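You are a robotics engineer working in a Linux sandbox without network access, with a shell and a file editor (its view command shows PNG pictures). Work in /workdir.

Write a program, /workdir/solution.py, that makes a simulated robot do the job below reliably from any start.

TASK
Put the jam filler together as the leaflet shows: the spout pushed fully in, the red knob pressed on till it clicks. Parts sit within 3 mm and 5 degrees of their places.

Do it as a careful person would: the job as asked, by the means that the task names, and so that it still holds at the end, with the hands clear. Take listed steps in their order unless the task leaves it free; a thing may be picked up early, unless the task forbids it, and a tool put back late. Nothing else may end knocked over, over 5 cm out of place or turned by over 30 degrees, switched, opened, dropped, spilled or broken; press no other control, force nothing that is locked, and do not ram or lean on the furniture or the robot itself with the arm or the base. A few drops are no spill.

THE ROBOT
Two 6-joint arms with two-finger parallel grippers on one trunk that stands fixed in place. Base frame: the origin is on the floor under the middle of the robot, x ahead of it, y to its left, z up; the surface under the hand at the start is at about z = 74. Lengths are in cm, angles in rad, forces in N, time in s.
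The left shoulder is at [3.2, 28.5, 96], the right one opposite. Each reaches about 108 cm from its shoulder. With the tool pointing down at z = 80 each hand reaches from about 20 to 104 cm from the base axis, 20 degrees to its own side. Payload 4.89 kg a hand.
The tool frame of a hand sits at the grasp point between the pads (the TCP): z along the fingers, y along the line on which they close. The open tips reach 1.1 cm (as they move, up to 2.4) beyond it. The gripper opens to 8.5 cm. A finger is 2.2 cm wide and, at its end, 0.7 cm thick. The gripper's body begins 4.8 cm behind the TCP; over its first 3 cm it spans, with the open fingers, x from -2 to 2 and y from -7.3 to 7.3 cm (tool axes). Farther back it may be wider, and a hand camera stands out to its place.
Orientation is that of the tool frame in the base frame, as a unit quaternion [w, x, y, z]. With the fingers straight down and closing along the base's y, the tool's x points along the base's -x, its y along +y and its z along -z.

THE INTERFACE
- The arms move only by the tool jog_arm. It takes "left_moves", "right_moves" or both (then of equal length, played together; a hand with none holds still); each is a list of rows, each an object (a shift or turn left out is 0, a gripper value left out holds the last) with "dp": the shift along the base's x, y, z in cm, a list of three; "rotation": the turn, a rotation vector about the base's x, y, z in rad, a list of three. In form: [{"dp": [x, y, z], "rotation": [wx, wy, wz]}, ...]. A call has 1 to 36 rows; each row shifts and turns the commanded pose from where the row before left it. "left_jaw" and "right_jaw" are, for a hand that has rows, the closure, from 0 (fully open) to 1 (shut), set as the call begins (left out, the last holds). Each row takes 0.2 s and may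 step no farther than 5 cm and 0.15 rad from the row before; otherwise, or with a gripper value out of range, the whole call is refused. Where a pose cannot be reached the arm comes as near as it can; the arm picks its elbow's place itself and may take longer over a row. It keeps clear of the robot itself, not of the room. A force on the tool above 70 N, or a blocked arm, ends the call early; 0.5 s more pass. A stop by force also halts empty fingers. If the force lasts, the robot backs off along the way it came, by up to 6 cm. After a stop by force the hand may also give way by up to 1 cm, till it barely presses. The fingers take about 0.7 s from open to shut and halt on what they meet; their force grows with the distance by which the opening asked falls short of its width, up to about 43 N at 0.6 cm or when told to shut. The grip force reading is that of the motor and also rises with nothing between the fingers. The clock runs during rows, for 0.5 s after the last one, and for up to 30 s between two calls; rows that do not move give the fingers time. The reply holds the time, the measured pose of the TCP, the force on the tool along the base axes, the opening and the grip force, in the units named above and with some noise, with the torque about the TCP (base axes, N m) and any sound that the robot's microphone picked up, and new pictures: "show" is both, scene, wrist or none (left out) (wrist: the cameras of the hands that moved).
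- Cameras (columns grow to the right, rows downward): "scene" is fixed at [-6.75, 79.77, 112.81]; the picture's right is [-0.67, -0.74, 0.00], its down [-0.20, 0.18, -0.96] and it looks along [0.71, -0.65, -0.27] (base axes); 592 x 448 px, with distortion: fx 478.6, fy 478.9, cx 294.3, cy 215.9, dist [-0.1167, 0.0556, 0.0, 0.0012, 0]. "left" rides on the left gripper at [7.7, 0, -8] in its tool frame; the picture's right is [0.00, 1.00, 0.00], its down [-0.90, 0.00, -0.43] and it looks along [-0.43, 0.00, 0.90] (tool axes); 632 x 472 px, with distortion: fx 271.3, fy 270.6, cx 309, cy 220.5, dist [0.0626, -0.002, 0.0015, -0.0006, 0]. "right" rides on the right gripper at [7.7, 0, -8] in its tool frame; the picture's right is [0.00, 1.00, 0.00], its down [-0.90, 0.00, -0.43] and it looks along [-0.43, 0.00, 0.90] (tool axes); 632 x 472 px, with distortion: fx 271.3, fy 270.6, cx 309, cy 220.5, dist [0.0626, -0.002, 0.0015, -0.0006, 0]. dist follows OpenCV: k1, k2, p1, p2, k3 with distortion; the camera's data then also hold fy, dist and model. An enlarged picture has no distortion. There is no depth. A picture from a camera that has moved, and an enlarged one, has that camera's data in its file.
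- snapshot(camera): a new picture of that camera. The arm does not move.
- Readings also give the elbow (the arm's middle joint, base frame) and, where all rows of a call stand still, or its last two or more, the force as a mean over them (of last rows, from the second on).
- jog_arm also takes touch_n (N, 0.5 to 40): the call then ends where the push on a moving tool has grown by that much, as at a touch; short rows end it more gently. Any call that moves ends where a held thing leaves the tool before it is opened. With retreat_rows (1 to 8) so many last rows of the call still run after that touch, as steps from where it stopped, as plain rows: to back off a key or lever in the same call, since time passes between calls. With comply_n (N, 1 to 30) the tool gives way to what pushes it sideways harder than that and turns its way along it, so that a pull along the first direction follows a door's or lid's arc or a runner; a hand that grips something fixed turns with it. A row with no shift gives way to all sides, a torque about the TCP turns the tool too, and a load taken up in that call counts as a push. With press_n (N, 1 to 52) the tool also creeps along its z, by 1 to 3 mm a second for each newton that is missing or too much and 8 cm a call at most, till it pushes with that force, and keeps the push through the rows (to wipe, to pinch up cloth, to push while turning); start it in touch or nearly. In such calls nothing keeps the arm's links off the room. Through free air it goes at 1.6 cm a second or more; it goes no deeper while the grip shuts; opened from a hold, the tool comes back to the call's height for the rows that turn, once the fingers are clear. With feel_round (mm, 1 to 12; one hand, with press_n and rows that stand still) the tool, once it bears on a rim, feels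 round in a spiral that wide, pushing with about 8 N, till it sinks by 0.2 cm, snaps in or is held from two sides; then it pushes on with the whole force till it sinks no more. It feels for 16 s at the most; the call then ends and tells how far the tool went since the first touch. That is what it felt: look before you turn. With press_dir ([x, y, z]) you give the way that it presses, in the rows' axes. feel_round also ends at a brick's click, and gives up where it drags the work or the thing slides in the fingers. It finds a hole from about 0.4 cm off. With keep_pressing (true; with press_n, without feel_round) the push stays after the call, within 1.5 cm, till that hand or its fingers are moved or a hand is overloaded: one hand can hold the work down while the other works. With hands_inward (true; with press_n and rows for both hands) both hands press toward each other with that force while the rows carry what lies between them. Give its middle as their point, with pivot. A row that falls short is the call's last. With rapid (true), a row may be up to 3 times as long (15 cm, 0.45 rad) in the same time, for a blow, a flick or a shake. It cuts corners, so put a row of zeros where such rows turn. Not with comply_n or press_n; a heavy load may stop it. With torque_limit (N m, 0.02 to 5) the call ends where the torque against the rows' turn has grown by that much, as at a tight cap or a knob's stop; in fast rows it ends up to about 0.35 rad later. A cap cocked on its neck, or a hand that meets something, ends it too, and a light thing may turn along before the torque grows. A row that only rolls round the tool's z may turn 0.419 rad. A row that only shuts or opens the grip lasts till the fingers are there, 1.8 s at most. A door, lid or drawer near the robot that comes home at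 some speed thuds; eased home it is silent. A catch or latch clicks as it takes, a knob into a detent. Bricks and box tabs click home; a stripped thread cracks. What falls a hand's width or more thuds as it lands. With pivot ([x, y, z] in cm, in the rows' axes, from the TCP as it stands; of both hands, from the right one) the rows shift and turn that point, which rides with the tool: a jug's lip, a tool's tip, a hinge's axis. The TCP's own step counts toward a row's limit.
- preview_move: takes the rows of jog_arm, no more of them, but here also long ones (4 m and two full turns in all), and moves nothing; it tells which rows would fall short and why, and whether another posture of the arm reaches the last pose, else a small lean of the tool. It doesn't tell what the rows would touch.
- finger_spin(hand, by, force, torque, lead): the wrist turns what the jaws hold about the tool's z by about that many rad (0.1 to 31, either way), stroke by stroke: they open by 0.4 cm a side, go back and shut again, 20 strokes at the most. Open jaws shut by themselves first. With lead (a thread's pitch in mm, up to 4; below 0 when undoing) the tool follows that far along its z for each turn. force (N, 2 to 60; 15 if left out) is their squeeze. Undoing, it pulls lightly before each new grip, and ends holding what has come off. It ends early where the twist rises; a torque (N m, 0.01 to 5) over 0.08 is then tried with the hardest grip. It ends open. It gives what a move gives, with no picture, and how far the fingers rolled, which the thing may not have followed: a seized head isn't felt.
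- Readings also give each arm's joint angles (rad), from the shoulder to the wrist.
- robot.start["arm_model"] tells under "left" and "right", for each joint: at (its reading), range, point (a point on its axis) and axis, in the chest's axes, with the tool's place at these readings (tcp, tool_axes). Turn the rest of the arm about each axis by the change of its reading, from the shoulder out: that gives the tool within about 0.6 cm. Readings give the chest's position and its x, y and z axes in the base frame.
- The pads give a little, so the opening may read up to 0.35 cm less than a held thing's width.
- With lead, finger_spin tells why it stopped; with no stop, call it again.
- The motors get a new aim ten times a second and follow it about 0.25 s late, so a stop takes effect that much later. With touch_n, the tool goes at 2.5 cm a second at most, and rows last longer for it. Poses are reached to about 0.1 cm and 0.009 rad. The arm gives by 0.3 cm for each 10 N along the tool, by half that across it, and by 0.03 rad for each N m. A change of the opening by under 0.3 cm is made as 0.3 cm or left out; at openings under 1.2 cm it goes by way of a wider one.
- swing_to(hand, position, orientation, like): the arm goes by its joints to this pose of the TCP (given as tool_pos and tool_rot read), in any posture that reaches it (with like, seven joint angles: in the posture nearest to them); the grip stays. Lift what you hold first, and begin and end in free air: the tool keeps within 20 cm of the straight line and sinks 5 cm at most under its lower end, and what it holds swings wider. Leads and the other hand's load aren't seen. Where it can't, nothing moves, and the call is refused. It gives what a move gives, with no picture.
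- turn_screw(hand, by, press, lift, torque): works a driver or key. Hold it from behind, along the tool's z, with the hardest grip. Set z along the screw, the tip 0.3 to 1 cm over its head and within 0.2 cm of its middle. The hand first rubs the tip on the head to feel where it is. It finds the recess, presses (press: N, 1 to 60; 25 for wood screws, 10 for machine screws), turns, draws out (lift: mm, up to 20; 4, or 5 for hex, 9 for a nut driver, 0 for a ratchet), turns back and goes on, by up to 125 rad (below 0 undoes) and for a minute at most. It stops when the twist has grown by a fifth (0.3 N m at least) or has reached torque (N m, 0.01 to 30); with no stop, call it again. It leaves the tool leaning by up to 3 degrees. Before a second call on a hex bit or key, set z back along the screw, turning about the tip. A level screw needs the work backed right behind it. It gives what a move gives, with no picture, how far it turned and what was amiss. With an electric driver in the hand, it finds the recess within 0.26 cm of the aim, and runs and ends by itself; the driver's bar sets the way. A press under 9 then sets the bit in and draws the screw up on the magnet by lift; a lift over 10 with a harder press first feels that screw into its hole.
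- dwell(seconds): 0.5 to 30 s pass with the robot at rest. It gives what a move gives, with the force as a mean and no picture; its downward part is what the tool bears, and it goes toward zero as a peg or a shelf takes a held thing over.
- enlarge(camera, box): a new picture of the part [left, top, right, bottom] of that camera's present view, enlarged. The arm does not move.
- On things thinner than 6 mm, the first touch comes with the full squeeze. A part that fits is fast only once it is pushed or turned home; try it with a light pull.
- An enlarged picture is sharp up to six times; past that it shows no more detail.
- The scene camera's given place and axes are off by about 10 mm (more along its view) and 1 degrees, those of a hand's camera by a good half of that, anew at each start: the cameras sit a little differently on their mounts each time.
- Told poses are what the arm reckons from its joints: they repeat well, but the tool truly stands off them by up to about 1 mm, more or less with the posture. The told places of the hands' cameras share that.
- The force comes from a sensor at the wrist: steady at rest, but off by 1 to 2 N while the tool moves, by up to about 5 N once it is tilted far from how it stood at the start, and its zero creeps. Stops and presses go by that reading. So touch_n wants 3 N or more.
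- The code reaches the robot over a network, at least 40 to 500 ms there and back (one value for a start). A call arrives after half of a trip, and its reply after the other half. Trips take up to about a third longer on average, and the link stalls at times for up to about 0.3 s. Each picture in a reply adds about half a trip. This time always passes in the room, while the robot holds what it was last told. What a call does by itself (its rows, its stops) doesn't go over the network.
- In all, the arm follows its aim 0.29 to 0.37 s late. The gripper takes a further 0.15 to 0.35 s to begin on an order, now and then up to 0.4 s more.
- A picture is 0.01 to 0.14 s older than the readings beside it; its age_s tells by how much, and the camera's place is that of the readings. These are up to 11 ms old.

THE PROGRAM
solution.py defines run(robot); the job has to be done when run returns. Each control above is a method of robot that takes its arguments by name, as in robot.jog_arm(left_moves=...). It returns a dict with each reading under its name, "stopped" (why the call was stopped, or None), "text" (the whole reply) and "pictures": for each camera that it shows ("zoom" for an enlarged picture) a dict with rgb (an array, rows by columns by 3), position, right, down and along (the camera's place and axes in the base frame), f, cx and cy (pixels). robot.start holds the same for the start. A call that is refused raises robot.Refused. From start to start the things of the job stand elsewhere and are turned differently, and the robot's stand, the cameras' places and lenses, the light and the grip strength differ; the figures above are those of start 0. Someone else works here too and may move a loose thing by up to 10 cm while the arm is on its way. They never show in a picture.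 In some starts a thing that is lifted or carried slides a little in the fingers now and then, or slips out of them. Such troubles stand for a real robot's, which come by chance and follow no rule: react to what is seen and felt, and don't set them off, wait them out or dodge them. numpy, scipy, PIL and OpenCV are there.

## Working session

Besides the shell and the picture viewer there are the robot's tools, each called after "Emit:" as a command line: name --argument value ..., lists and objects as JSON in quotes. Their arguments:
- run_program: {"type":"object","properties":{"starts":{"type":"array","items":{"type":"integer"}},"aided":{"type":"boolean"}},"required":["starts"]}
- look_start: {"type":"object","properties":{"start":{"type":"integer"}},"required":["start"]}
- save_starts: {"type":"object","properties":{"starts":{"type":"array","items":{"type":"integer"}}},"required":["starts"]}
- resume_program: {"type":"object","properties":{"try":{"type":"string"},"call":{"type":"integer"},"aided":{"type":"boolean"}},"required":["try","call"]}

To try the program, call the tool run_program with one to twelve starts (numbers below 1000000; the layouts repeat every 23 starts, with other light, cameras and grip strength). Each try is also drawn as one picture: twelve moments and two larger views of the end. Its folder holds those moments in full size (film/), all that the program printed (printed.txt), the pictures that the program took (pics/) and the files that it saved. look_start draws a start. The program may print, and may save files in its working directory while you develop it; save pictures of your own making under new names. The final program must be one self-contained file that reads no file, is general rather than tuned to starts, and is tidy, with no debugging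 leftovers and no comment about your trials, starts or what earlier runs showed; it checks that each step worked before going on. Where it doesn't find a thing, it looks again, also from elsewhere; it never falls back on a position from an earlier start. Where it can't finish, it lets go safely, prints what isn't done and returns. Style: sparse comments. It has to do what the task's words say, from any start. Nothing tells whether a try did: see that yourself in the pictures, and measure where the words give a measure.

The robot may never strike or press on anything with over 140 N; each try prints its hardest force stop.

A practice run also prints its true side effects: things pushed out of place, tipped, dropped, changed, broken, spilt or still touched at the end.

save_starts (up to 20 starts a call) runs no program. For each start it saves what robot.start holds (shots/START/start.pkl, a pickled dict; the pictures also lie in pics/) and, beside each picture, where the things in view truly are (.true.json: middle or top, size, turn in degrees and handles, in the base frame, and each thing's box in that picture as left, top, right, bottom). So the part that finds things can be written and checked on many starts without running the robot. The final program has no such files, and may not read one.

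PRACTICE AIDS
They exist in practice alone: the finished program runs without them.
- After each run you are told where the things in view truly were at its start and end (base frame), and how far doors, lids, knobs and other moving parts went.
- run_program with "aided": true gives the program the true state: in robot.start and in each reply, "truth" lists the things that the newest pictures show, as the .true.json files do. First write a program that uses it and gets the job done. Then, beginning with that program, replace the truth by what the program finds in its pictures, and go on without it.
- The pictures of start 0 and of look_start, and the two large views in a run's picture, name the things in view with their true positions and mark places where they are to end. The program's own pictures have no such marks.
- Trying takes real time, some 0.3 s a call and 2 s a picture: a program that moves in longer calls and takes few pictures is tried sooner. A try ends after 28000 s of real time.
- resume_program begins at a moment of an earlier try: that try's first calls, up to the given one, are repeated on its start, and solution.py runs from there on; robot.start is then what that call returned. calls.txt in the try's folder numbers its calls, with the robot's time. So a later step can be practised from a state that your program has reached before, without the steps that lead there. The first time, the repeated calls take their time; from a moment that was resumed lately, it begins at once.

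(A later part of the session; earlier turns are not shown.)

```bash
cd /workdir; cat dev/p6_*.py dev/p7_*.py
```

```text
# ---------------------------------------------------------------- finding things

# The least scores at which a fit counts as the part: in a wide view, and close up.
LIKELY = {"ball": 0.35, "plunger": 0.25, "spout": 0.15, "cover": 0.35, "knob": 0.35, "hopper": 0.3, "spring": 0.15}
SURE = {"ball": 0.42, "plunger": 0.4, "spout": 0.34, "cover": 0.45, "knob": 0.35, "hopper": 0.32, "spring": 0.15}


def middle(name, T):
    return apply(T, SHAPES[name].centre)


def channels(view):
    return np.moveaxis(cv2.GaussianBlur(view.rgb.astype(np.float32), (0, 0), 1.0), 2, 0)


def redness(view):
    r, g, b = channels(view)
    return (r - np.maximum(g, b)) / (r + 25)


def best_of(fits):
    return max(fits, key=lambda fit: fit.score, default=None)


def find_by_plate(shape, views):
    """A shape that has the pump's red plate in it."""
    seeds = []
    for view in views:
        mask = cv2.morphologyEx((redness(view) > 0.36).astype(np.uint8), cv2.MORPH_OPEN, np.ones((3, 3)))
        for contour in cv2.findContours(mask, cv2.RETR_EXTERNAL, cv2.CHAIN_APPROX_SIMPLE)[0]:
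            (x, y), sides, yaw = cv2.minAreaRect(view.on_level(contour[:, 0], SURFACE + 2.7)[:, :2].astype(np.float32))
            seeds.append((np.abs(np.subtract(sides, 14.5)).sum(), x, y, (yaw + 45) % 90 - 45))
    return best_of(Fit(shape, frame((x, y, SURFACE + 1.2), turn(Z, yaw)) @ frame(1.5 * X), views,
                       freedom((1.5, 1.5, 0.5), 0, 4), points=700) for miss, x, y, yaw in sorted(seeds)[:4] if miss < 12)


def find_leaflet(views, board):
    seeds = (board @ frame((x, 51, -1.2), turn(Z, yaw)) for x in (-7, -3, 1) for yaw in (-4, 4))
    return best_of(Fit(LEAFLET, T, views, freedom((2, 1.5, 0), 0, 4), points=600) for T in seeds)


def calibrate(shots, pump):
    """The pump's pose and how each hand's camera sits on its mount, from (hand, view) pairs."""
    hands, mark = list({hand: 0 for hand, _ in shots}), vec(0, 0, 6.5)

    def misses(x):
        T, mounts = nudged(pump, np.r_[x[:3], 0, 0, x[3]], pump[:3, 3]), x[4:].reshape(-1, 6)
        found = [(mounts / np.repeat((0.45, 0.008), 3)).ravel()]
        for hand, view, seen in sightings:
            m = mounts[hands.index(hand)]
            expected = inverse(view.told @ frame(m[:3], rotation(m[3:]))) @ T
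            miss, ray = apply(expected, mark) - apply(seen, mark), unit(apply(seen, mark))
            found += [(miss - 0.85 * (miss @ ray) * ray) / 0.03, difference(expected, seen)[3:] / 0.006]
        return np.concatenate(found)

    for reach in (0.8, 0.25):
        sightings = []
        for hand, view in shots:
            view.remount(hand.camera.mount)
            fit = Fit(BARREL, pump, [view], freedom(reach, 0, 2))
            fit = Fit(BARREL, fit.T, [view], freedom(0.15, 1, 1), points=500)
            if fit.score > 0.25:
                sightings.append((hand, view, inverse(view.T) @ fit.T))
        if len(hands) < 2 or min(sum(hand is seer for seer, _, _ in sightings) for hand in hands) < 4:
            raise Trouble("too few clear views of the pump")
        x = least_squares(misses, np.zeros(4 + 6 * len(hands)), loss="soft_l1", f_scale=2).x
        pump = nudged(pump, np.r_[x[:3], 0, 0, x[3]], pump[:3, 3])
        for hand, m in zip(hands, x[4:].reshape(-1, 6)):
            hand.camera.mount = frame(m[:3], rotation(m[3:]))
    return pump


def tint(name, view, scale):
    """How well each pixel has the part's colour, the spring's fine lines or the piston's ring, from 0 to 1."""
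    def shaped(image, how, radius):
        disc = cv2.getStructuringElement(cv2.MORPH_ELLIPSE, (2 * int(scale * radius) + 3,) * 2)
        return cv2.morphologyEx(image, how, disc)

    if name == "spring":
        smooth = cv2.GaussianBlur(view.rgb, (0, 0), 0.6)
        ripple = (shaped(smooth, cv2.MORPH_CLOSE, 0.25) - shaped(smooth, cv2.MORPH_OPEN, 0.25)).max(2)
        return np.clip((ripple - 1.5 * np.median(ripple)) / 25, 0, 1)
    r, g, b = channels(view)
    high, low = np.maximum(np.maximum(r, g), b), np.minimum(np.minimum(r, g), b)
    white = np.clip((0.36 - (high - low) / (high + 1)) / 0.1, 0, 1) * np.clip(low / 50 - 1, 0, 1)
    if name == "ball":
        return np.clip(((b - r) / (b + 15) - 0.15) / 0.15, 0, 1)
    if name == "knob":
        return np.clip((redness(view) - 0.25) / 0.15, 0, 1)
    if name == "spout":
        return np.clip(((g - b) / (g + 10) - 0.42) / 0.12, 0, 1)
    if name == "plunger":
        ring = np.clip(shaped(redness(view), cv2.MORPH_TOPHAT, 0.4) / 0.04 - 0.8, 0, 1)
        return shaped(ring * shaped(white, cv2.MORPH_CLOSE, 0.4), cv2.MORPH_DILATE, 0.7)
    return white if name == "cover" else np.ones_like(r)


def resting(name, tilt, yaw):
    """The pose of a part that lies on the plane z = 0 with its middle over the origin."""
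    shape, R = SHAPES[name], turn(Z, yaw) @ turn(Y, tilt)
    r, h = shape.outline.T
    height = (r * np.sin(np.radians(tilt)) - (h - shape.centre[2]) * R[2, 2]).max()
    return frame(Z * height - R @ shape.centre, R)


def footings(room, name, step, near=None, within=0.0):
    """A grid of places on the table, the board, the pump's plate and its own holder where a part might rest."""
    spots = np.stack(np.meshgrid(np.arange(-22, 22, step), np.arange(-44, 40, step), 0), -1).reshape(-1, 3)
    spots = apply(room.board, spots)
    if near is not None:
        spots = spots[length((spots - near)[:, :2]) < within]
    off_board = BOARD.shapes[0][0].distance(apply(inverse(room.board), spots) - 0.1 * Z)
    off_plate = PLATE.distance(apply(inverse(room.pump), spots) + Z)
    overhang = 0.45 * SHAPES[name].half[0]
    levels = [spots[off_board > 0] - 1.2 * Z, spots[(off_board < overhang) & (off_plate > 0)],
              spots[off_plate < overhang] + 1.5 * Z]
    if name in HOLDERS:
        levels.append(spots[length(spots - apply(room.board @ HOLDERS[name], MARKS[name])) < 4] + 1.1 * Z)
    return np.vstack(levels)


def match(shape, T, spots, view, field):
    """How well the picture's edges run as the shape's would, in every direction, for T shifted to each spot."""
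    middle = spots.mean(0)
    eye, step = apply(inverse(shifted(T, middle)), view.eye), getattr(shape, "spacing", shape.radius) / 5
    points, tangents = shape.edges(eye, step)
    keep = ~hidden(shape, points, eye)
    points, tangents = apply(T, points[keep]), tangents[keep] @ T[:3, :3].T
    uv = view.project(points + middle)
    dx, dy = unit(view.project(points + middle + 0.01 * tangents) - uv).T
    way = np.column_stack([dy * dy - dx * dx, -2 * dx * dy])
    groups = np.maximum(way @ vec((1, 0, -1, 0), (0, 1, 0, -1)), 0) ** 2
    groups *= shares(uv, 1.3 * step * view.scale(middle))[:, None]
    groups /= groups.sum(0) + 0.5
    q = ((spots - view.eye) @ view.R).astype(np.float32)[:, None] + (points @ view.R).astype(np.float32)
    found = view.sample(field, q[..., :2] * (np.float32(view.f) / q[..., 2:]) + view.c.astype(np.float32))
    met = found.reshape(len(spots), -1) @ (way[:, :, None] * groups[:, None]).reshape(-1, 4).astype(np.float32)
    return met.mean(1) - 0.7 * met.std(1)


def search(name, views, room, near=None, within=0.0, count=6, enough=np.inf):
    """Fits of a part at its most promising places and resting poses, best first."""
    shape = SHAPES[name]
    step, lift = min(0.6, 0.12 * shape.radius + 0.1), Z * max(shape.half.min(), 1.3 * (name == "spring"))
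    spots = footings(room, name, step, near, within)
    spots = spots[clearance(room.obstacles(skip=(name,)), (spots + lift)[:, None]) > 0.45 * lift[2]]
    seen, colour, fields = np.zeros((len(views), len(spots)), bool), np.zeros(len(spots)), []
    for view, sees in zip(views, seen):
        view.screens = room.blinds(skip=(name,))
        sees[:] = view.sees(spots + lift)
        scale = view.scale(spots[sees].mean(0)) if sees.any() else 10
        fields.append(view.directions(0.55 * step * scale))
        patch = int(1 + (1.5 if name == "spring" else 1.2) * lift[2] * scale)
        column, row = view.project(spots[sees] + lift).astype(int).T
        colour[sees] += cv2.blur(tint(name, view, scale), (patch, patch))[row, column]
    colour /= seen.sum(0) + 0.3
    keep = colour > (0.25 if name in ("spout", "spring") else 0.35)
    spots, seen, colour = spots[keep], seen[:, keep], colour[keep]
    tiles = np.floor((spots[:, :2] - (0 if near is None else near[:2] - 7)) / 14) @ (1, 100)
    fits = []
    for tilts in (RESTS[name][:1], RESTS[name][1:]):
        yaws = np.arange(0, 180 if name == "spring" else 360, 5 if name == "plunger" else 15 if shape.radius > 4 else 30)
        poses = [resting(name, tilt, yaw) for tilt in tilts for yaw in (yaws if tilt % 180 else (0,))]
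        poses = [shifted(T, apply(T, MARKS[name]) * (-1, -1, 0)) for T in poses]
        if not poses or not len(spots) or any(fit.score > enough for fit in fits):
            break
        merit = np.zeros((len(poses), len(spots)))
        for tile, (view, sees, field) in itertools.product(np.unique(tiles), zip(views, seen, fields)):
            some = np.flatnonzero((tiles == tile) & sees)
            for T, row in zip(poses, merit) if len(some) else ():
                row[some] += match(LOOKS[name], T, spots[some], view, field)
        merit = merit * (1 + colour) / (seen.sum(0) + 0.7) + colour * (name == "spring")
        axes = np.array([T[:3, 2] for T in poses])
        for _ in range(min(count, 2 + len(poses))):
            i, j = np.unravel_index(merit.argmax(), merit.shape)
            if merit[i, j] <= 0:
                break
            close = length(spots - spots[j]) < 1 + 0.2 * shape.radius
            fits.append(refit(name, shifted(poses[i], spots[j]), views, room, 0.4, 7))
            fits[-1].rank = fits[-1].score + 2 * colour[close].max() * (name == "spring")
            merit[:, close] *= 0.8
            merit[np.ix_(axes @ axes[i] > 0.85, close)] = 0
    return sorted(fits, key=lambda fit: -fit.rank)


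def refit(name, T, views, room, shift, tilt):
    for view in views:
        view.screens = room.blinds(skip=(name,))
    leeway = freedom(shift, tilt * (name != "ball"), 35 * (name == "spring"), T[:3, 2])
    return Fit(LOOKS[name], T, views, leeway, slack=len(views) < 3)


def identify(name, T, views, room):
    """The pose near T that explains the most edges of close views."""
    fits, centre = [refit(name, T, views, room, 0.35, 6) for _ in range(2)], SHAPES[name].centre

    def strongest(count):
        return sorted(fits, key=lambda fit: (0.55 * SURE[name] - fit.score) * fit.count)[:count]

    if views and (name == "spring" or best_of(fits).score < 1.3 * SURE[name]):
        fits += search(name, views, room, middle(name, T), 2 + 1.6 * length(MARKS[name] - centre), count=12)
    if name == "plunger":
        # The rod mirrors its surroundings, so the piston leads.
        piston = best_of(Fit(PISTON, fit.T @ frame(by * Z), views, freedom(0.5, 2, 0, fit.T[:3, 2]), points=120)
                         for fit in strongest(3) for by in (-1, 0, 1))
        fits += [refit(name, piston.T @ end, views, room, 0.05, tilt)
                 for end in (np.eye(4), frame(2 * Z, turn(X, 180))) for tilt in (0.5, 2)]
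    if name == "knob":
        fits += [refit(name, along(best_of(fits).centre, vec(*axis)) @ frame(-centre), views, room, 0.15, 16)
                 for axis in itertools.product((-1, 0, 1), repeat=3) if any(axis)]
    for count in (4, 1):
        fits += [refit(name, fit.T @ spin, views, room, 0.12, 4)
                 for fit in strongest(count) for spin in SPINS[::6 if name == "spring" else 36]]
    return strongest(1)[0]


def in_bore(name, view, pump):
    """Whether a look down the pump's bore shows the ball, dark against the wall, or the spring's coils."""
    seat, view.screens = pump @ SEATS[name], [(PUMP, pump)]
    far = 0.97 * unit((seat[:3, 3] - view.eye) * (1, 1, 0))
    wall = np.array([seat[:3, 3] + turn(Z, a) @ far + h * Z for a in range(-40, 41, 10) for h in np.arange(1.6, 3.2, 0.1)])

    def typical(image, points):
        points = points[view.sees(points)]
        if len(points) < 5:
            raise Trouble("there is no clear view down the bore")
        return np.median(view.sample(image.astype(np.float32), view.project(points)[None]))

    if name == "spring":
        return typical(tint(name, view, 0.6 * view.scale(wall[0])), wall) > 0.6
    red = channels(view)[0]
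    return typical(red, apply(seat, SKINS[name][SKINS[name][:, 2] > 0.4])) < 0.55 * typical(red, wall - Z)


# ---------------------------------------------------------------- choosing a grip

# Width, (height on the part, depth in the fingers) in order of liking, and leans of the tool from the axis.
GRIPS = {
    "ball": (1.6, ((0, 0.45), (0, 0.3), (0, 0.15)), (0,)),
    "spring": (2.1, ((2.3, 0.7), (2.3, 0.4), (2.3, 0.1)), (0, 10, 20, 30, 40, *range(50, 91, 5))),
    "plunger": (1.2, ((9.5, 1.3), (6.5, 1.0), (6.5, 0.4), (6.5, 0)), range(0, 91, 10)),
    "hopper": (4.12, ((0.6, 1.0), (0.6, 0.6)), range(60, 181, 10)),
    "cover": (2.6, ((2.05, 0.7), (2.1, 0.45)), range(0, 31, 10)),
    "knob": (3.6, ((1.6, 0.8), (1.6, 0.4), (1.9, 0.3)), range(0, 181, 10)),
    "spout": (2.3, ((3.4, 0.7), (3.3, 0.4)), range(40, 91, 10)),
}
SET_DOWN = {"ball": (), "spring": (0, 90), "plunger": (), "hopper": (0, 61), "cover": (0,), "knob": (0, 57, 90),
            "spout": (90,)}
SPINS = np.array([frame(R=turn(Z, a)) for a in range(0, 360, 10)])
FLIP = frame(3.2 * Z, turn(X, 180))


class Grip:
    """A way to hold a part, with one of its points that deep in the fingers; hold is its pose in the tool frame."""

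    def __init__(self, name, width, point, depth, lean, spare, price):
        self.name, self.width, self.spare = name, width, spare
        R = turn(Y, 180 - lean)
        self.hold = frame(Z * (fingertip(width) - depth) - R @ point, R)
        self.price = price + abs(lean) / 70 + 0.6 * (2 - spare)

    def fits(self):
        """Whether the fingers can come in round the part and close on it."""
        for opening, back in [(0.5, 0)] + [(self.spare, back) for back in (0, 1, 2, 4)]:
            _, points, radii = gripper(round(self.width + opening, 1))
            if (SHAPES[self.name].distance(apply(inverse(self.hold), points - back * Z)) - radii).min() < -0.05:
                return False
        return True


@functools.lru_cache(None)
def grips(name):
    width, places, leans = GRIPS[name]
    found = [Grip(name, width, height * Z, depth, sign * lean, spare, 0.4 * k)
             for k, (height, depth) in enumerate(places) for lean in leans for sign in (1, -1)[:1 + (lean > 0)]
             for spare in (2, 1)]
    if name == "hopper":
        found += [Grip(name, 0.4, vec(0, side, 8), 2 - abs(lean) / 65, lean, spare, 0)
                  for lean in range(-50, 51, 10) for side in (4.93, -4.93) for spare in (2, 1.2)]
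    return sorted((grip for grip in found if grip.fits()), key=lambda grip: grip.price)


def equivalents(name, T):
    """The poses in which a part looks the same as at T."""
    if name == "ball":
        return np.array([frame(T[:3, 3]) @ spin @ frame(R=turn(Y, lean)) for lean in (0, 15, -15, 30, -30)
                         for spin in SPINS])
    return np.vstack([along(end[:3, 3], end[:3, 2]) @ SPINS for end in [T] + [T @ FLIP] * (name == "spring")])


def rate(hand, name, T, width, spare, way):
    """A price for each tool pose, to be passed along way with the part and along the fingers without."""
    q, ok = hand.arm.joints(T)
    gap = np.where(ok, 3.0, -1.0)
    poses = [(shifted(T, share * way), width) for share in (0, 0.25, 0.6, 1)]
    poses += [(shifted(T, -back * T[:, :3, 2]), width + spare) for back in spare * RUN_UP * vec(0, 0.25, 0.6, 1)]
    strain = Arm.strain(q)
    for some, opening in poses:
        live = np.flatnonzero(gap > 0.07)
        if len(live):
            gap[live] = np.minimum(gap[live], hand.gaps(some[live], opening, (name,), alone=True))
            strain[live] = np.maximum(strain[live], Arm.strain(hand.arm.joints(some[live])[0]))
    price = strain + np.maximum(0.6 - gap, 0) + 0.8 * (1 + T[:, 2, 2]) + 0.05 * np.abs(q[:, 5])
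    return np.where(gap > 0.07, price, np.inf)


class Goal:
    """Poses for a part, each with a price, and the straight way by which it leaves them."""

    def __init__(self, poses, prices, way):
        self.poses, self.prices, self.way = np.array(poses), np.array(prices), way

    def ranked(self, hand, name, hold, width, spare=RELEASE_SPARE):
        """The tool poses and their prices, cheapest first."""
        T = self.poses @ inverse(frame(hold[:3, 3], bases(hold[:3, 2], np.cross(Y, hold[:3, 2]))))
        price = rate(hand, name, T, width, spare, self.way) + self.prices
        return T[price.argsort()], np.sort(price)

    def approach(self, hand):
        """Carry the load to where its straight way begins; gives the tool pose at the way's end."""
        poses, prices = self.ranked(hand, hand.load, hand.hold, hand.width)
        for T in poses[prices < np.inf][:12:2]:
            legs = hand.route(shifted(T, self.way), 300)
            if legs:
                hand.travel(shifted(T, self.way), legs)
                return T
        raise Trouble(f"no clear way for the {hand.load}")


def seat_goal(name, room):
    seat = room.pump @ SEATS[name]
    options = [(T, 0.3 * k) for k, lift in enumerate(RELEASES[name])
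               for T in equivalents(name, seat @ frame(lift * Z)) if T[:3, 2] @ seat[:3, 2] > 0]
    return Goal(*zip(*options), seat[:3, 2] * (ENTRIES[name][0] + 2.5 - RELEASES[name][0]))


def rest_goal(name, room):
    """The part's holder, and poses just over roomy places on the board; best those that face up or the robot."""
    options = [(T, 0.0) for T in equivalents(name, room.board @ HOLDERS[name])] if name in HOLDERS else []
    grid = Block((-13, -22, 0), (4, 22, 0)).grid(2.0)
    spots, edge = apply(room.board, grid), ((12.5, 26) - np.abs(grid[:, :2] + (4.5, 0))).min(1)
    others = [(Body(*BOARD.shapes[1:]), room.board)]
    others += [(shape, T) for shape, T in room.obstacles(skip=(name,)) if shape not in (BOARD, SURROUNDS)]
    for tilt, yaw in itertools.product(SET_DOWN[name], range(0, 360, 20)):
        T = resting(name, tilt, yaw)
        free = clearance(others, apply(T, SKINS[name][::3]) + spots[:, None], enough=5.0)
        free = np.minimum(free, edge - 0.5 * SHAPES[name].radius) + 0.3 * RNG.random(len(free))
        for _ in range(3):
            if free.max() > 1.3:
                price = angle(T[:3, 2], vec(-0.4, 0, 1)) / 25 + (5 - free.max()) / 4
                options += [(shifted(T, spots[free.argmax()] + 0.25 * Z) @ spin, price) for spin in SPINS[::18]]
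            free[length(spots - spots[free.argmax()]) < 7] = 0
    if not options:
        raise Trouble(f"no room to set the {name} down")
    return Goal(*zip(*options), 4 * Z)


def choose(name, hands, room, goal):
    """The best hand, grip and tool pose for taking a part to a goal, or None."""
    poses, lift = equivalents(name, room.parts[name]), room.way_out(name, room.parts[name])
    source, best, cheapest = Goal(poses, np.zeros(len(poses)), lift), None, np.inf
    for grip in grips(name):
        if grip.price + goal.prices.min() + 0.2 > cheapest:
            break
        for hand in hands:
            T, prices = source.ranked(hand, name, grip.hold, grip.width, grip.spare)
            if prices[0] + grip.price < cheapest:
                price = prices[0] + grip.price + goal.ranked(hand, name, grip.hold, grip.width)[1][0]
                if price < cheapest:
                    best, cheapest = (hand, grip, T[0]), price
    return best
```

```bash
cd /workdir; cat dev/p8_*.py; cat dev/xdbg.py
```

```text
# ---------------------------------------------------------------- the job

# Sight, turn of the picture, distance and spot in the picture for the looks that calibrate a camera.
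CALIBRATION = (((0.15, 0, -1), 0, 34, (0, -0.3)), ((0.5, -0.2, -1), 70, 26, (0.5, -0.1)),
               ((0.6, 0.5, -1), 40, 28, (-0.5, -0.2)), ((0.9, 0, -1), 0, 24, (0, 0.1)),
               ((0.5, -0.6, -1), -60, 28, (0.45, -0.35)), ((0.4, 0, -1), -80, 25, (-0.5, 0)))


class Job:
    def __init__(self, robot):
        self.room = Room()
        self.left, self.right = self.hands = [Hand(robot, side, self.room) for side in ("left", "right")]
        self.left.other, self.right.other = self.right, self.left
        self.scene = Camera(robot, "scene", np.eye(4))
        self.leads, self.done, self.clicked = {}, [], False

    # Looking

    def from_afar(self, point, radius):
        return self.scene.picture(np.eye(4), self.left.blinds() + self.right.blinds(), point, radius)

    def find_board(self):
        views = [hand.picture() for hand in self.hands]
        for hand, y, lean in ((self.right, -18, 20), (self.left, 8, 25), (self.right, -35, 30), (None, 0, 0)):
            stand = find_by_plate(STAND, views)
            if stand and stand.score > 0.15:
                self.room.board = self.room.pump = stand.T
                self.room.leaflet = find_leaflet(views, stand.T).T
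                return
            if hand:
                hand.other.park()
                hand.travel(frame((58, y, 112), turn(Y, -lean) @ DOWN))
                views = [hand.picture(), views[0]]
        raise Trouble("the pump is not to be seen")

    def overview(self, hand, scatter=0.0):
        """Two wide views of the hand's side of the board."""
        hand.other.park()
        hand.jog(width=WIDE, still=1)
        views, flip = [], hand.arm.mirror * (1, -1, 1)
        for point, eye in (((-5, 24, 0), (-18, 30, 38)), ((-5, 12, 0), (-18, 0, 38))):
            point, eye = apply(self.room.board, (flip * point, flip * eye))
            hand.face(point, 42, point - eye + scatter * RNG.normal(size=3) * (1, 1, 0), 0.15, (0, -0.25), Y)
            views.append(hand.picture(point, 24))
        return views

    def survey(self):
        """Find the board, learn how the cameras sit, and take stock of the parts."""
        room, wide, shots = self.room, [], []
        self.find_board()
        for hand in (self.right, self.left):
            wide += [(hand, view) for view in self.overview(hand)]
            barrel, flip = apply(room.pump, 5.5 * Z), hand.arm.mirror * (1, -1, 1)
            for sight, yaw, distance, spot in CALIBRATION:
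                if hand.face(barrel, distance, flip * sight, 0.25, spot, turn(Z, flip[1] * yaw) @ Y, skip=("pump",)):
                    shots.append((hand, hand.picture(barrel, 6)))
        room.board = room.pump = calibrate(shots, room.pump)
        for hand, view in wide:
            view.remount(hand.camera.mount)
        room.surveyed = True
        self.take_stock([view for _, view in wide])
        self.left.park()
        self.calibrate_scene()

    def get_bearings(self):
        for _ in range(4):
            try:
                return self.survey()
            except Trouble as trouble:
                print(trouble)
        raise Missing("the pump can't be made out")

    def calibrate_scene(self):
        room = self.room
        for shape, point, radius, leeway in ((STAND, (-4, 0, 0), 22, freedom(2, 1, 1)),
                                             (PUMP, (-1, 0, 4), 9, freedom(0.3, 0.1, 0.1))):
            view = self.from_afar(apply(room.pump, point), radius)
            view.screens = room.blinds(skip=("pump",))[1:]
            fit = best_of(Fit(shape, room.pump, [view], leeway, points=700) for _ in range(6))
            self.scene.mount = inverse(view.told) @ room.pump @ inverse(fit.T) @ view.T

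    def assembly(self, names):
        return [(SHAPES[name], inverse(self.room.pump) @ self.room.parts[name]) for name in names if name in self.done]

    def find_pump(self):
        """Look for the pump anew; what is already fitted has gone with it."""
        room = self.room
        for scatter in (0, 5, 10):
            views = [view for hand in self.hands for view in self.overview(hand, scatter)]
            fit = find_by_plate(Body(*PUMP.shapes, *self.assembly(("plunger", "hopper", "cover"))), views)
            if fit and fit.score > 0.2:
                room.parts.update({name: fit.T @ inverse(room.pump) @ room.parts[name] for name in self.done})
                room.pump = fit.T
                room.board = best_of(Fit(BOARD, T, views, freedom((0.5, 0.5, 0), 0, 1), points=700)
                                     for T in (room.board, fit.T)).T
                self.take_stock(views)
                return
        raise Missing("the pump is nowhere to be seen")

    def take_stock(self, views, wanted=None):
        """Bring the room up to date, and note where each loose part may be."""
        room = self.room
        room.leaflet = find_leaflet(views, room.board).T
        for name in [name for name in LIKELY if name not in self.done]:
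            guesses = [room.parts.pop(name)] if name in room.parts else []
            guesses += [room.board @ HOLDERS[name]] if name in HOLDERS else []
            fits = [refit(name, T, views, room, 0.25, 2) for T in guesses]
            fits = sorted((fit for fit in fits if fit.score > LIKELY[name]), key=lambda fit: -fit.score)
            if not fits or name in (wanted, "spring"):
                fits += search(name, views, room, enough=0.5)
            self.leads[name] = []
            for fit in fits:
                if all(length(fit.centre - middle(name, T)) > 2 for T in self.leads[name]):
                    self.leads[name].append(fit.T)
            if fits and (name == "spring" or fits[0].score > 0.7 * LIKELY[name]):
                room.parts[name] = fits[0].T

    def inspect(self, name, T):
        """A part's pose from two close views, if it is near T."""
        centre, radius = middle(name, T), SHAPES[name].radius
        marks = apply(T, SKINS[name][::12]) + 0.2 * Z
        views = []
        for hand in sorted(self.hands, key=lambda hand: abs(hand.arm.base[1] - centre[1] - 5)):
            for side in (-1, 1):
                if len(views) < 2:
                    hand.other.park()
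                    sight = vec(0.45, 0.45 * side, -1)
                    if hand.face(centre, 18 + radius, sight, marks=marks, skip=(name,), most=0.6, unlike=views):
                        views.append(hand.picture(centre, radius + 1.5))
        fit = identify(name, T, views, self.room)
        return fit.T if len(fit.scores) == 2 and fit.score > SURE[name] and min(fit.scores) > 0.5 * SURE[name] else None

    def locate(self, name):
        for attempt in range(4):
            if attempt:
                views = [view for hand in self.hands for view in self.overview(hand, 5 * (attempt - 1))]
                self.take_stock(views, name)
            known = [self.room.parts[name]] if name in self.room.parts and not attempt else []
            for T in known or self.leads.pop(name, [])[:3]:
                self.room.parts[name] = T
                T = self.inspect(name, T)
                if T is not None:
                    self.room.parts[name] = T
                    return
                del self.room.parts[name]
        raise Missing(f"the {name} is nowhere to be seen")

    def second_view(self, hand, name, T, point, radius):
        """A view of a part from afar or, where that is blocked, from the other hand."""
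        other, marks = hand.other, apply(T, SKINS[name][::8])
        if other.facing is None or length(other.facing - point) > 3:
            eye = (self.scene.lens @ self.scene.mount)[:3, 3]
            seen = in_sight(marks, eye, self.room.blinds(skip=(name,)) + hand.blinds() + other.blinds(), 0.08)
            sight = other.arm.mirror * (0.4, 1, -0.7)
            if seen.mean() > 0.35 or not other.face(point, 30, sight, 0.6, marks=marks, skip=(name,), most=0.65):
                return self.from_afar(point, radius)
        return other.picture(point, radius)

    def register(self, hand, views):
        """Set each view right by the pump in it."""
        room = self.room
        body = Body(*BARREL.shapes, *self.assembly(("hopper", "cover")))
        load = [(SHAPES[hand.load], hand.pose @ hand.hold)] if hand.load not in (None, "spring") else []
        found = missed = False
        for view in views:
            view.screens = room.blinds(skip=("pump", *{"hopper", "cover"} & set(self.done))) + load
            across = np.vstack([along(view.eye, apply(room.pump, 8 * Z) - view.eye)[:3, :2], np.zeros((3, 2))])
            fit = Fit(body, room.pump, [view], 0.25 * across, points=450)
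            if fit.count > 30 and fit.score > 0.35:
                view.slide((room.pump - fit.T)[:3, 3])
                found = True
            missed |= fit.count > 80 and fit.score < 0.25
        if missed and not found:
            raise PumpMoved("the pump is not where it was")
        return views

    def seated(self, name):
        """Whether a look shows the part in its place."""
        room, seat = self.room, self.room.pump @ SEATS[name]
        hand = min(self.hands, key=lambda hand: length(hand.pose[:3, 3] - seat[:3, 3]))
        hand.other.park()
        if name in ("ball", "spring"):
            mouth = apply(room.pump, 8.6 * Z)
            hand.face(mouth, 19, vec(0.17, 0, -1), 0.03, skip=("pump",))
            if not in_bore(name, *self.register(hand, [hand.picture(mouth, 3.5)]), room.pump):
                return False
            room.parts[name] = seat
            return True
        centre = middle(name, seat)
        point = centre - 2 * Z * (name != "spout")
        hand.face(centre, 24, hand.arm.mirror * (0.5, 0.5, -1), skip=(name, "pump"))
        views = self.register(hand, [hand.picture(point, 8), self.second_view(hand, name, seat, point, 8)])
        fit = best_of(refit(name, seat, views, room, *leeway) for leeway in ((0.12, 1.5), (0.3, 3), (0.8, 6)))
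        if fit.score < SURE[name]:
            return False
        room.parts[name], off = fit.T, fit.centre - centre
        # The plunger may lean in the bore until the cover centres it.
        within = 0.55 if name == "plunger" else 0.3
        return length(off) < within and off @ seat[:3, 2] < 0.22 and angle(fit.T[:3, 2], seat[:3, 2]) < 5

    # Handling

    def pick(self, hand, grip, T):
        name, room = grip.name, self.room
        hand.other.park()
        hand.jog(width=grip.width + grip.spare, still=1)
        hand.travel(shifted(T, -grip.spare * RUN_UP * T[:3, 2]))
        part = room.parts[name]
        if name == "spring" and (T @ grip.hold)[:3, 2] @ part[:3, 2] < 0:
            part = part @ FLIP
        view = hand.picture(middle(name, part), SHAPES[name].radius + 1)
        view.screens = room.blinds(skip=(name,))
        leeway = freedom((0.2, 0.2, 0.02), 0, 30 * (name == "spring"), part[:3, 2])
        fit = best_of(Fit(LOOKS[name], part, [view], leeway) for _ in range(2))
        if fit.score < 0.8 * SURE[name]:
            raise Trouble(f"the {name} is not where it was")
        T = shifted(T, fit.centre - middle(name, part))
        room.parts[name], way = fit.T, room.way_out(name, fit.T)
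        hand.jog([shifted(T, -0.7 * grip.spare * RUN_UP * T[:3, 2])], pace=1.0)
        if hand.jog([T], pace=0.5, touch_n=5, still=1) and length((hand.pose - T)[:3, 3]) > 0.3:
            hand.jog([shifted(hand.aim, -3 * T[:3, 2])], pace=1.0)
            raise Trouble(f"the fingers met something on their way to the {name}")
        hand.jog(width=0, still=3)
        hand.width = grip.width
        if not 0.45 * grip.width < hand.opening < grip.width + 0.5:
            hand.width = max(hand.opening, grip.width)
            hand.let_go()
            raise Trouble(f"the fingers missed the {name}")
        del room.parts[name]
        hand.load, hand.hold = name, motion(inverse(T) @ fit.T, grip.hold) @ inverse(T) @ fit.T
        if hand.jog([shifted(hand.aim, way)], pace=0.5, touch_n=12):
            raise Trouble(f"the {name} does not come free")

    def set_down(self, hand, goal):
        hand.jog([shifted(goal.approach(hand), -0.7 * Z)], pace=0.15, touch_n=4, still=2)
        self.room.parts[hand.load] = hand.pose @ hand.hold
        hand.let_go()

    def lead_in(self, name, back):
        """The part's pose that far back from its seat; the cover and the knob go by the plunger's pin."""
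        room = self.room
        T = room.pump @ SEATS[name] @ frame(back * Z)
        if name in ("cover", "knob"):
            pin = apply(room.parts["plunger"], 12.6 * Z)
            share = min(back / ENTRIES[name][0], 1) if name == "cover" else 1
            T = shifted(T, share * (pin - T[:3, 3]) * (1, 1, 0))
        return T

    def sight_load(self, hand, entry, closely):
        """See how the load lies in the fingers; it may have slid, or swung about the line between the pads."""
        name, room, held = hand.load, self.room, hand.pose @ hand.hold
        point, radius = self.lead_in(name, entry + 1)[:3, 3], max(4, SHAPES[name].radius)
        second = self.second_view(hand, name, held, point, radius) if closely else self.from_afar(point, radius)
        views = self.register(hand, [hand.picture(point, radius), second])
        fits = [refit(name, held, views, room, *leeway) for leeway in ((0.1, 1), (0.3, 3))]
        if name in ("plunger", "spout"):
            fits += [refit(name, best_of(fits).T @ frame(by * Z), views, room, 0.25, 1) for by in (-0.7, 0.7, -1.4, 1.4)]
        fit = next(fit for fit in fits if fit.score > best_of(fits).score - 0.03)
        if fit.score < 1.3 * SURE[name]:
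            pads = apply(hand.pose, (fingertip(hand.width) - 0.8) * Z)
            seeds = (nudged(held, np.r_[0, 0, 0, a * hand.pose[:3, 1]], pads) for a in np.arange(-4, 5) * 0.2)
            other = best_of(refit(name, T, views, room, 0.6, 5) for T in seeds)
            if other.score > max(1.15 * fit.score, 0.4) and other.count > 0.6 * fit.count:
                fit = other
        if max(fit.scores, default=0) < 0.8 * SURE[name]:
            raise Trouble(f"the {name} can't be made out in the fingers")
        hand.hold = inverse(hand.pose) @ fit.T
        if name in ("cover", "knob") and closely:
            room.parts[name] = fit.T
            plunger = refit("plunger", room.parts["plunger"], views, room, 0.06, 0.6)
            del room.parts[name]
            if plunger.score > 0.8 * SURE["plunger"]:
                room.parts["plunger"] = plunger.T

    def bring(self, hand):
        """Carry the load to where it can go straight in."""
        name = hand.load
        goal = seat_goal(name, self.room)
        for _ in range(3):
            hold = hand.hold
            goal.approach(hand)
            self.sight_load(hand, ENTRIES[name][0], False)
            if angle(hold[:3, 2], hand.hold[:3, 2]) < 6 and length((hold - hand.hold)[:3, 3]) < 1:
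                hand.jog([hand.bringing(self.lead_in(name, entry + 0.8)) for entry in ENTRIES[name]],
                         pace=0.5, still=2, touch_n=6)
                return
        raise Trouble(f"the {name} keeps sliding in the fingers")

    def align(self, hand, entry):
        """Hold the load just short of its entry, in line by sight."""
        for _ in range(4):
            self.sight_load(hand, entry, True)
            goal = hand.bringing(self.lead_in(hand.load, entry + 0.8))
            change = difference(goal, hand.pose)
            if length(change[3:]) > 0.2:
                break
            hand.jog([goal], pace=0.5, still=2, touch_n=6)
            if length(change[:3]) < 0.5 and length(change[3:]) < 0.05:
                return
        raise Trouble(f"the {hand.load} won't come into line")

    def push(self, hand, entry, release):
        """Slide the load in from its entry, feeling round where it catches; whether it went far enough."""
        name = hand.load
        seat = self.lead_in(name, 0)

        def short_by():
            return (hand.pose @ hand.hold - seat)[:3, 3] @ seat[:3, 2] - RELEASES[name][-1]

        beyond = 0 if release > 0.5 else 0.35 if name == "spout" else 0.25
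        stops = [back for back in (entry + 0.3, entry - 1.5) if back > release + 0.5] + [release - beyond]
        stopped = hand.jog([hand.bringing(self.lead_in(name, back)) for back in stops], pace=0.15, touch_n=6, still=3)
        if stopped and short_by() > 0.2:
            hand.jog(still=3, press_n=7, feel_round=3, press_dir=(-seat[:3, 2]).tolist())
        return short_by() < 0.25

    def insert(self, hand):
        name, entry = hand.load, ENTRIES[hand.load][-1]
        self.bring(hand)
        hand.heard_click = False
        for _ in range(3):
            self.align(hand, entry)
            ends = np.array([hand.bringing(self.lead_in(name, back)) for back in RELEASES[name]])
            free = np.flatnonzero(hand.gaps(ends, skip=(name,), alone=True) > -0.1)
            if not len(free):
                raise Trouble(f"the {name} has slid too far in the fingers")
            if self.push(hand, entry, RELEASES[name][free[0]]):
                self.room.parts[name] = self.lead_in(name, 0)
                hand.let_go()
                self.clicked = hand.heard_click
                return
            hand.jog([hand.bringing(self.lead_in(name, entry + 1.0))], pace=0.5, still=2)
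        raise Trouble(f"the {name} does not go in")

    def press_knob(self):
        """Press on the knob's top with the shut fingers until it clicks."""
        top = apply(self.room.parts["knob"], 3.1 * Z)
        options = []
        for hand, lean in itertools.product(self.hands, (0, 10, -10, 20, -20)):
            hold = frame((-np.sign(lean), 0, fingertip(0)), turn(Y, 180 - lean))
            T, prices = Goal(frame(top) @ SPINS, np.zeros(len(SPINS)), 3 * Z).ranked(hand, "knob", hold, 0, 0)
            options.append((prices[0] + abs(lean) / 20, hand, T[0]))
        price, hand, T = min(options, key=lambda option: option[0])
        if price == np.inf:
            raise Trouble("no way to press the knob")
        hand.other.park()
        hand.travel(shifted(T, 3 * Z))
        hand.jog(width=0.15, still=2)
        hand.heard_click = False
        for force in (22, 30, 40):
            hand.jog([shifted(T, 0.6 * Z)], pace=0.6, still=1)
            stopped = hand.jog([shifted(T, -(0.3 + 0.065 * force) * Z)], pace=0.1, touch_n=force, still=2)
            self.clicked = hand.heard_click or bool(stopped and force == 40)
            if self.clicked:
                break
        hand.jog([shifted(T, 3 * Z)], pace=1.0)

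    def lay_out(self, name):
        goal = rest_goal(name, self.room)
        plan = choose(name, self.hands, self.room, goal)
        if not plan:
            raise Trouble(f"the {name} can't be taken where it lies")
        self.pick(*plan)
        self.set_down(plan[0], goal)

    def add(self, name):
        """Put a part in, if need be after laying it where it can be taken in a way that serves."""
        for _ in range(4):
            self.locate(name)
            plan = choose(name, self.hands, self.room, seat_goal(name, self.room))
            if plan:
                self.pick(*plan)
                return self.insert(plan[0])
            self.lay_out(name)
        raise Trouble(f"no grip on the {name} serves")

    def look_ahead(self, name):
        """Lay a part within reach now if the stack on the pump would later be in the arms' way."""
        room, parts = self.room, self.room.parts
        if name not in parts:
            return
        try:
            goal = rest_goal(name, room)
            room.parts = {**parts, **{other: room.pump @ SEATS[other] for other in ("plunger", "hopper", "cover")}}
            plan = choose(name, self.hands, room, goal)
            room.parts = parts
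            if not plan:
                self.locate(name)
                self.lay_out(name)
        except Trouble as trouble:
            print(trouble)
            self.empty_hands()

    def fitted(self, name):
        if name == "knob" and not self.clicked:
            if not self.seated(name):
                return False
            self.press_knob()
        return self.seated(name) and (name != "knob" or self.clicked)

    def empty_hands(self):
        for hand in self.hands:
            for _ in range(3):
                try:
                    if hand.load:
                        hand.other.park()
                        way = self.room.way_out(hand.load, hand.pose @ hand.hold)
                        hand.jog([shifted(hand.aim, way)], pace=0.5, touch_n=10)
                        self.set_down(hand, rest_goal(hand.load, self.room))
                except Trouble as trouble:
                    print(trouble)
            if hand.load:
                hand.load = None
                hand.jog([shifted(hand.aim, (SURFACE - hand.aim[2, 3]) * Z)], pace=0.3, touch_n=4)
                hand.let_go()

    def fit(self, name):
        """Fit one part. After a mishap it may be in place all the same, so look first."""
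        trouble = None
        for _ in range(7):
            try:
                if isinstance(trouble, PumpMoved):
                    self.find_pump()
                if not (trouble and self.fitted(name)):
                    self.add(name)
                    if not self.fitted(name):
                        raise Trouble(f"the {name} does not sit in its place")
                self.done.append(name)
                return
            except Trouble as error:
                trouble = error
                print(trouble)
                self.empty_hands()
        raise Trouble(f"the {name} could not be fitted")


def run(robot):
    job = Job(robot)
    try:
        job.get_bearings()
        for name in SHAPES:
            if name == "plunger":
                job.look_ahead("knob")
            job.fit(name)
    except (Trouble, Missing, robot.Refused) as trouble:
        print(f"Stopped: {trouble}. Not fitted: {', '.join(name for name in SHAPES if name not in job.done)}.")
    for step in (job.empty_hands, job.left.park, job.right.park):
        try:
            step()
        except (Trouble, robot.Refused) as trouble:
            print(trouble)


import time as _time, pickle as _pickle
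_NAMES={'ball':'valve ball','spring':'return spring','plunger':'plunger','hopper':'jam hopper','cover':'hopper cover','knob':'palm knob','spout':'filling spout'}
_S=dict(truth={},n=0,t0=_time.time(),log=[],fits=[],job=None,t=0)
np.set_printoptions(suppress=True,linewidth=200,precision=2)
def _r(x,n=2): return np.round(np.array(x,float),n).tolist()
_print=print
def _say(*a):
    with open('dbg.txt','a') as f: _print(f"[{_S['n']} {_S['t']:.0f}s]",*a,file=f)
def print(*a): _print(*a); _say('!!',*a)
def _err(name,T):
    t=_S['truth'].get(_NAMES[name])
    if not t: return ''
    return f"err{_r(middle(name,T)-t['centre'])} tilt {angle(T[:3,2],Z):.0f}/{t['tilt']}"
class _Tap:
    def __init__(s,r): s.r=r; s.start=r.start; s.Refused=r.Refused
    def __getattr__(s,k):
        def f(**a):
            out=getattr(s.r,k)(**a); _S['n']+=1; _S['t']=out.get('time_s',_S['t'])
            for t in out.get('truth') or []: _S['truth'][t['name']]=t
            h=[l for l in out['text'].splitlines() if l.startswith(('heard','the ','hardest'))]
            if k=='jog_arm':
                sd='left' if 'left_moves' in a else 'right'
                if out['stopped'] or h: _say('   jog',sd,'F',out[sd+'_ft_force'],'open',out[sd+'_opening'],(out['stopped'] or '').replace('the force on the tool changed by as much as was asked','touch').split(';')[0][:110],h)
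            return out
        return f
_Fit=Fit
class Fit(_Fit):
    def __init__(s,*a,**k): _Fit.__init__(s,*a,**k); _S['fits'].append(s)
def _overlay(tag,views,items):
    ims=[]
    for v in views:
        im=v.rgb.copy(); keep=v.screens
        for (sh,T),col in zip(items,((0,255,0),(255,0,255),(0,255,255))):
            v.screens=[x for x in keep if x[0] is not sh and sh is not BARREL]
            for a in v.outline(sh,T,7/v.scale(T[:3,3]))[1]: cv2.circle(im,(int(a[0]*16),int(a[1]*16)),12,col,-1,cv2.LINE_AA,4)
        v.screens=keep
        ims.append(cv2.resize(im,(632,472)))
    cv2.imwrite(f"o{_S['n']:03d}_{tag}.jpg",np.hstack(ims)[...,::-1])
def _wrap(cls,name,after,before=None):
    f=getattr(cls,name)
    def g(*a,**k):
        if before: before(*a,**k)
        n=len(_S['fits']); out=f(*a,**k); after(out,_S['fits'][n:],*a,**k); return out
    setattr(cls,name,g)
def _best(fits,name): return best_of(f for f in fits if f.shape is LOOKS[name])
def _insp(out,fits,job,name,T):
    f=min(fits,key=lambda fit:(0.55 * SURE[name] - fit.score) * fit.count); _say('inspect',name,out is not None,_r(f.scores),_r(f.centre-job.room.board[:3,3],1),_r(f.T[:3,2]),_err(name,f.T),'alt',_r(max([g.score for g in fits if angle(g.T[:3,2],f.T[:3,2])>30],default=0)))
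    if f.views: _overlay('inspect_'+name,f.views,[(LOOKS[name],f.T)])
    if f.views and (name in('knob','spring') or out is None or f.score<.45): _dump('inspect_'+name,job,f.views,T=T,fit=f.T)
_wrap(Job,'inspect',_insp)
def _watch(out,fits,job,hand,*a):
    _S['watch']=out; _say('  watch',[(_r(f.score),f.count,_r((f.T-job.room.pump)[:3,3])) for f in fits[:2]],'other' if hand.other.facing is not None else '')
_wrap(Job,'register',_watch,lambda job,hand,views:_S.update(watch=views))
def _dump(tag,job,views,**k):
    r=job.room; _pickle.dump(dict(views=[(cv2.imencode('.png',v.rgb)[1],v.f,v.c,v.T) for v in views],hands=[(h.pose,h.opening) for h in job.hands],board=r.board,pump=r.pump,leaflet=r.leaflet,parts=r.parts,truth=_S['truth'],**k),open(f"d{_S['n']:03d}_{tag}.pkl",'wb'))
def _stock(out,fits,job,views,wanted=None):
    _say('stock',{n:(_r(middle(n,T)-job.room.board[:3,3],1),round(angle(T[:3,2],Z))) for n,T in job.room.parts.items() if n not in job.done})
    _say('  likely',{n:_r(max([f.score for f in fits if f.shape is LOOKS[n] and length(f.centre-middle(n,T))<.01],default=0)) for n,T in job.room.parts.items() if n not in job.done})
    for v in views: v.screens=[]
    _overlay('stock',views,[(Body(*[(SHAPES[n],T) for n,T in job.room.parts.items()]),np.eye(4)),(STAND,job.room.pump)])
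_wrap(Job,'take_stock',_stock)
def _scene(out,fits,job):
    a,b=best_of(fits[:6]),best_of(fits[6:12]); _say('scene',_r([f.score for f in fits]),_r(difference(job.scene.mount,np.eye(4)),3),'pump',_r(job.room.pump[:3,3]))
    _overlay('scene',a.views,[(a.shape,a.T)])
_wrap(Job,'calibrate_scene',_scene)
def _pick0(job,hand,g,T):
    a=g.hold[:3,2]; _say(f"plan {g.name}:{hand.side} w{g.width} th{np.degrees(np.arctan2(a[0],-a[2])):.0f} sp{g.spare:.0f} p{g.price:.1f} z{_r(T[:3,2],1)}")
def _pick(out,fits,job,hand,g,T):
    f=best_of(fits); _say('picked',_r(f.score),'moved',_r(f.freedom[:3]@f.moved),'open',hand.opening,hand.reply[hand.side+'_gripper_force']); _overlay('pick_'+g.name,f.views,[(LOOKS[g.name],f.T)])
_wrap(Job,'pick',_pick,_pick0)
def _sight0(job,hand,*a): _S['hold']=hand.hold
def _sight(out,fits,job,hand,entry,closely):
    name=hand.load; f=min((f for f in fits if f.shape is LOOKS[name]),key=lambda f:np.abs(f.T-hand.pose@hand.hold).sum()); d=difference(hand.hold,_S['hold'])
    _say('aligned',name,_r(f.scores),'dhold',_r(d[:3]),_r(angle(hand.hold[:3,2],_S['hold'][:3,2]),1),_err(name,f.T),'close' if closely else 'far')
    if name in('ball','spring','plunger') and closely: _dump('align_'+name,job,f.views,T=hand.pose@_S['hold'],fit=f.T)
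    _overlay('align_'+name,f.views,[(LOOKS[name],f.T),(BARREL,job.room.pump)])
_wrap(Job,'sight_load',_sight,_sight0)
_wrap(Job,'push',lambda out,fits,job,hand,e,r:_say('pushed',out,'release',r,'at',_r((hand.pose@hand.hold-job.lead_in(hand.load,0))[:3,3]),'F',hand.reply[hand.side+'_ft_force']),lambda job,hand,e,r:_say('  ready off',_r((hand.pose@hand.hold-job.lead_in(hand.load,e+.8))[:3,3])))
def _seated(out,fits,job,name):
    f=_best(fits,name); seat=job.room.pump@SEATS[name]
    if name in('ball','spring'):
        v=_S['watch'][0]; _pickle.dump((v.rgb,v.f,v.c,v.T,job.room.pump),open(f"bore_{name}_{_S['n']}.pkl",'wb')); _overlay('seated_'+name,[v],[]); _say('seated',name,out,_err(name,seat))
    else:
        _say('seated',name,out,_r(f.scores),_r(f.centre-middle(name,seat)),_r(angle(f.T[:3,2],seat[:3,2]),1),_err(name,f.T)); _overlay('seated_'+name,f.views,[(LOOKS[name],f.T)])
_wrap(Job,'seated',_seated)
_wrap(Job,'press_knob',lambda out,fits,job:_say('pressed',job.clicked))
_wrap(Job,'set_down',lambda out,fits,job,*a:_say('set down'))
_jog=Hand.jog
def _jog2(self,poses=(),*a,**k):
    out=_jog(self,poses,*a,**k)
    if len(poses) and not out:
        e=difference(self.pose,poses[-1])
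        if length(e[:3])>.13 or length(e[3:])>.012: _say('   miss',self.side,_r(e[:3]),_r(e[3:],3),len(poses),k)
    return out
Hand.jog=_jog2
class Trouble(Trouble):
    def __init__(s,*a):
        Exception.__init__(s,*a)
        if _S['fits'] and _S['fits'][-1].views: f=_S['fits'][-1]; _overlay('trouble',f.views,[(f.shape,f.T)]); _say('  last fit',_r(f.scores))
class PumpMoved(Trouble): pass
_run=run
def run(robot):
    _run(_Tap(robot)); _say('end')
_read=Hand.read
def _read2(self,reply):
    _read(self,reply); q,ok=self.arm.joints(self.pose[None]); j=np.delete(reply[self.side+'_joint angles'],2)
    if self.side=='right' and np.abs(q[0]-j).max()>.15 or not ok[0]: _say('   joints',self.side,_r(j),_r(q[0]),ok[0])
Hand.read=_read2
```

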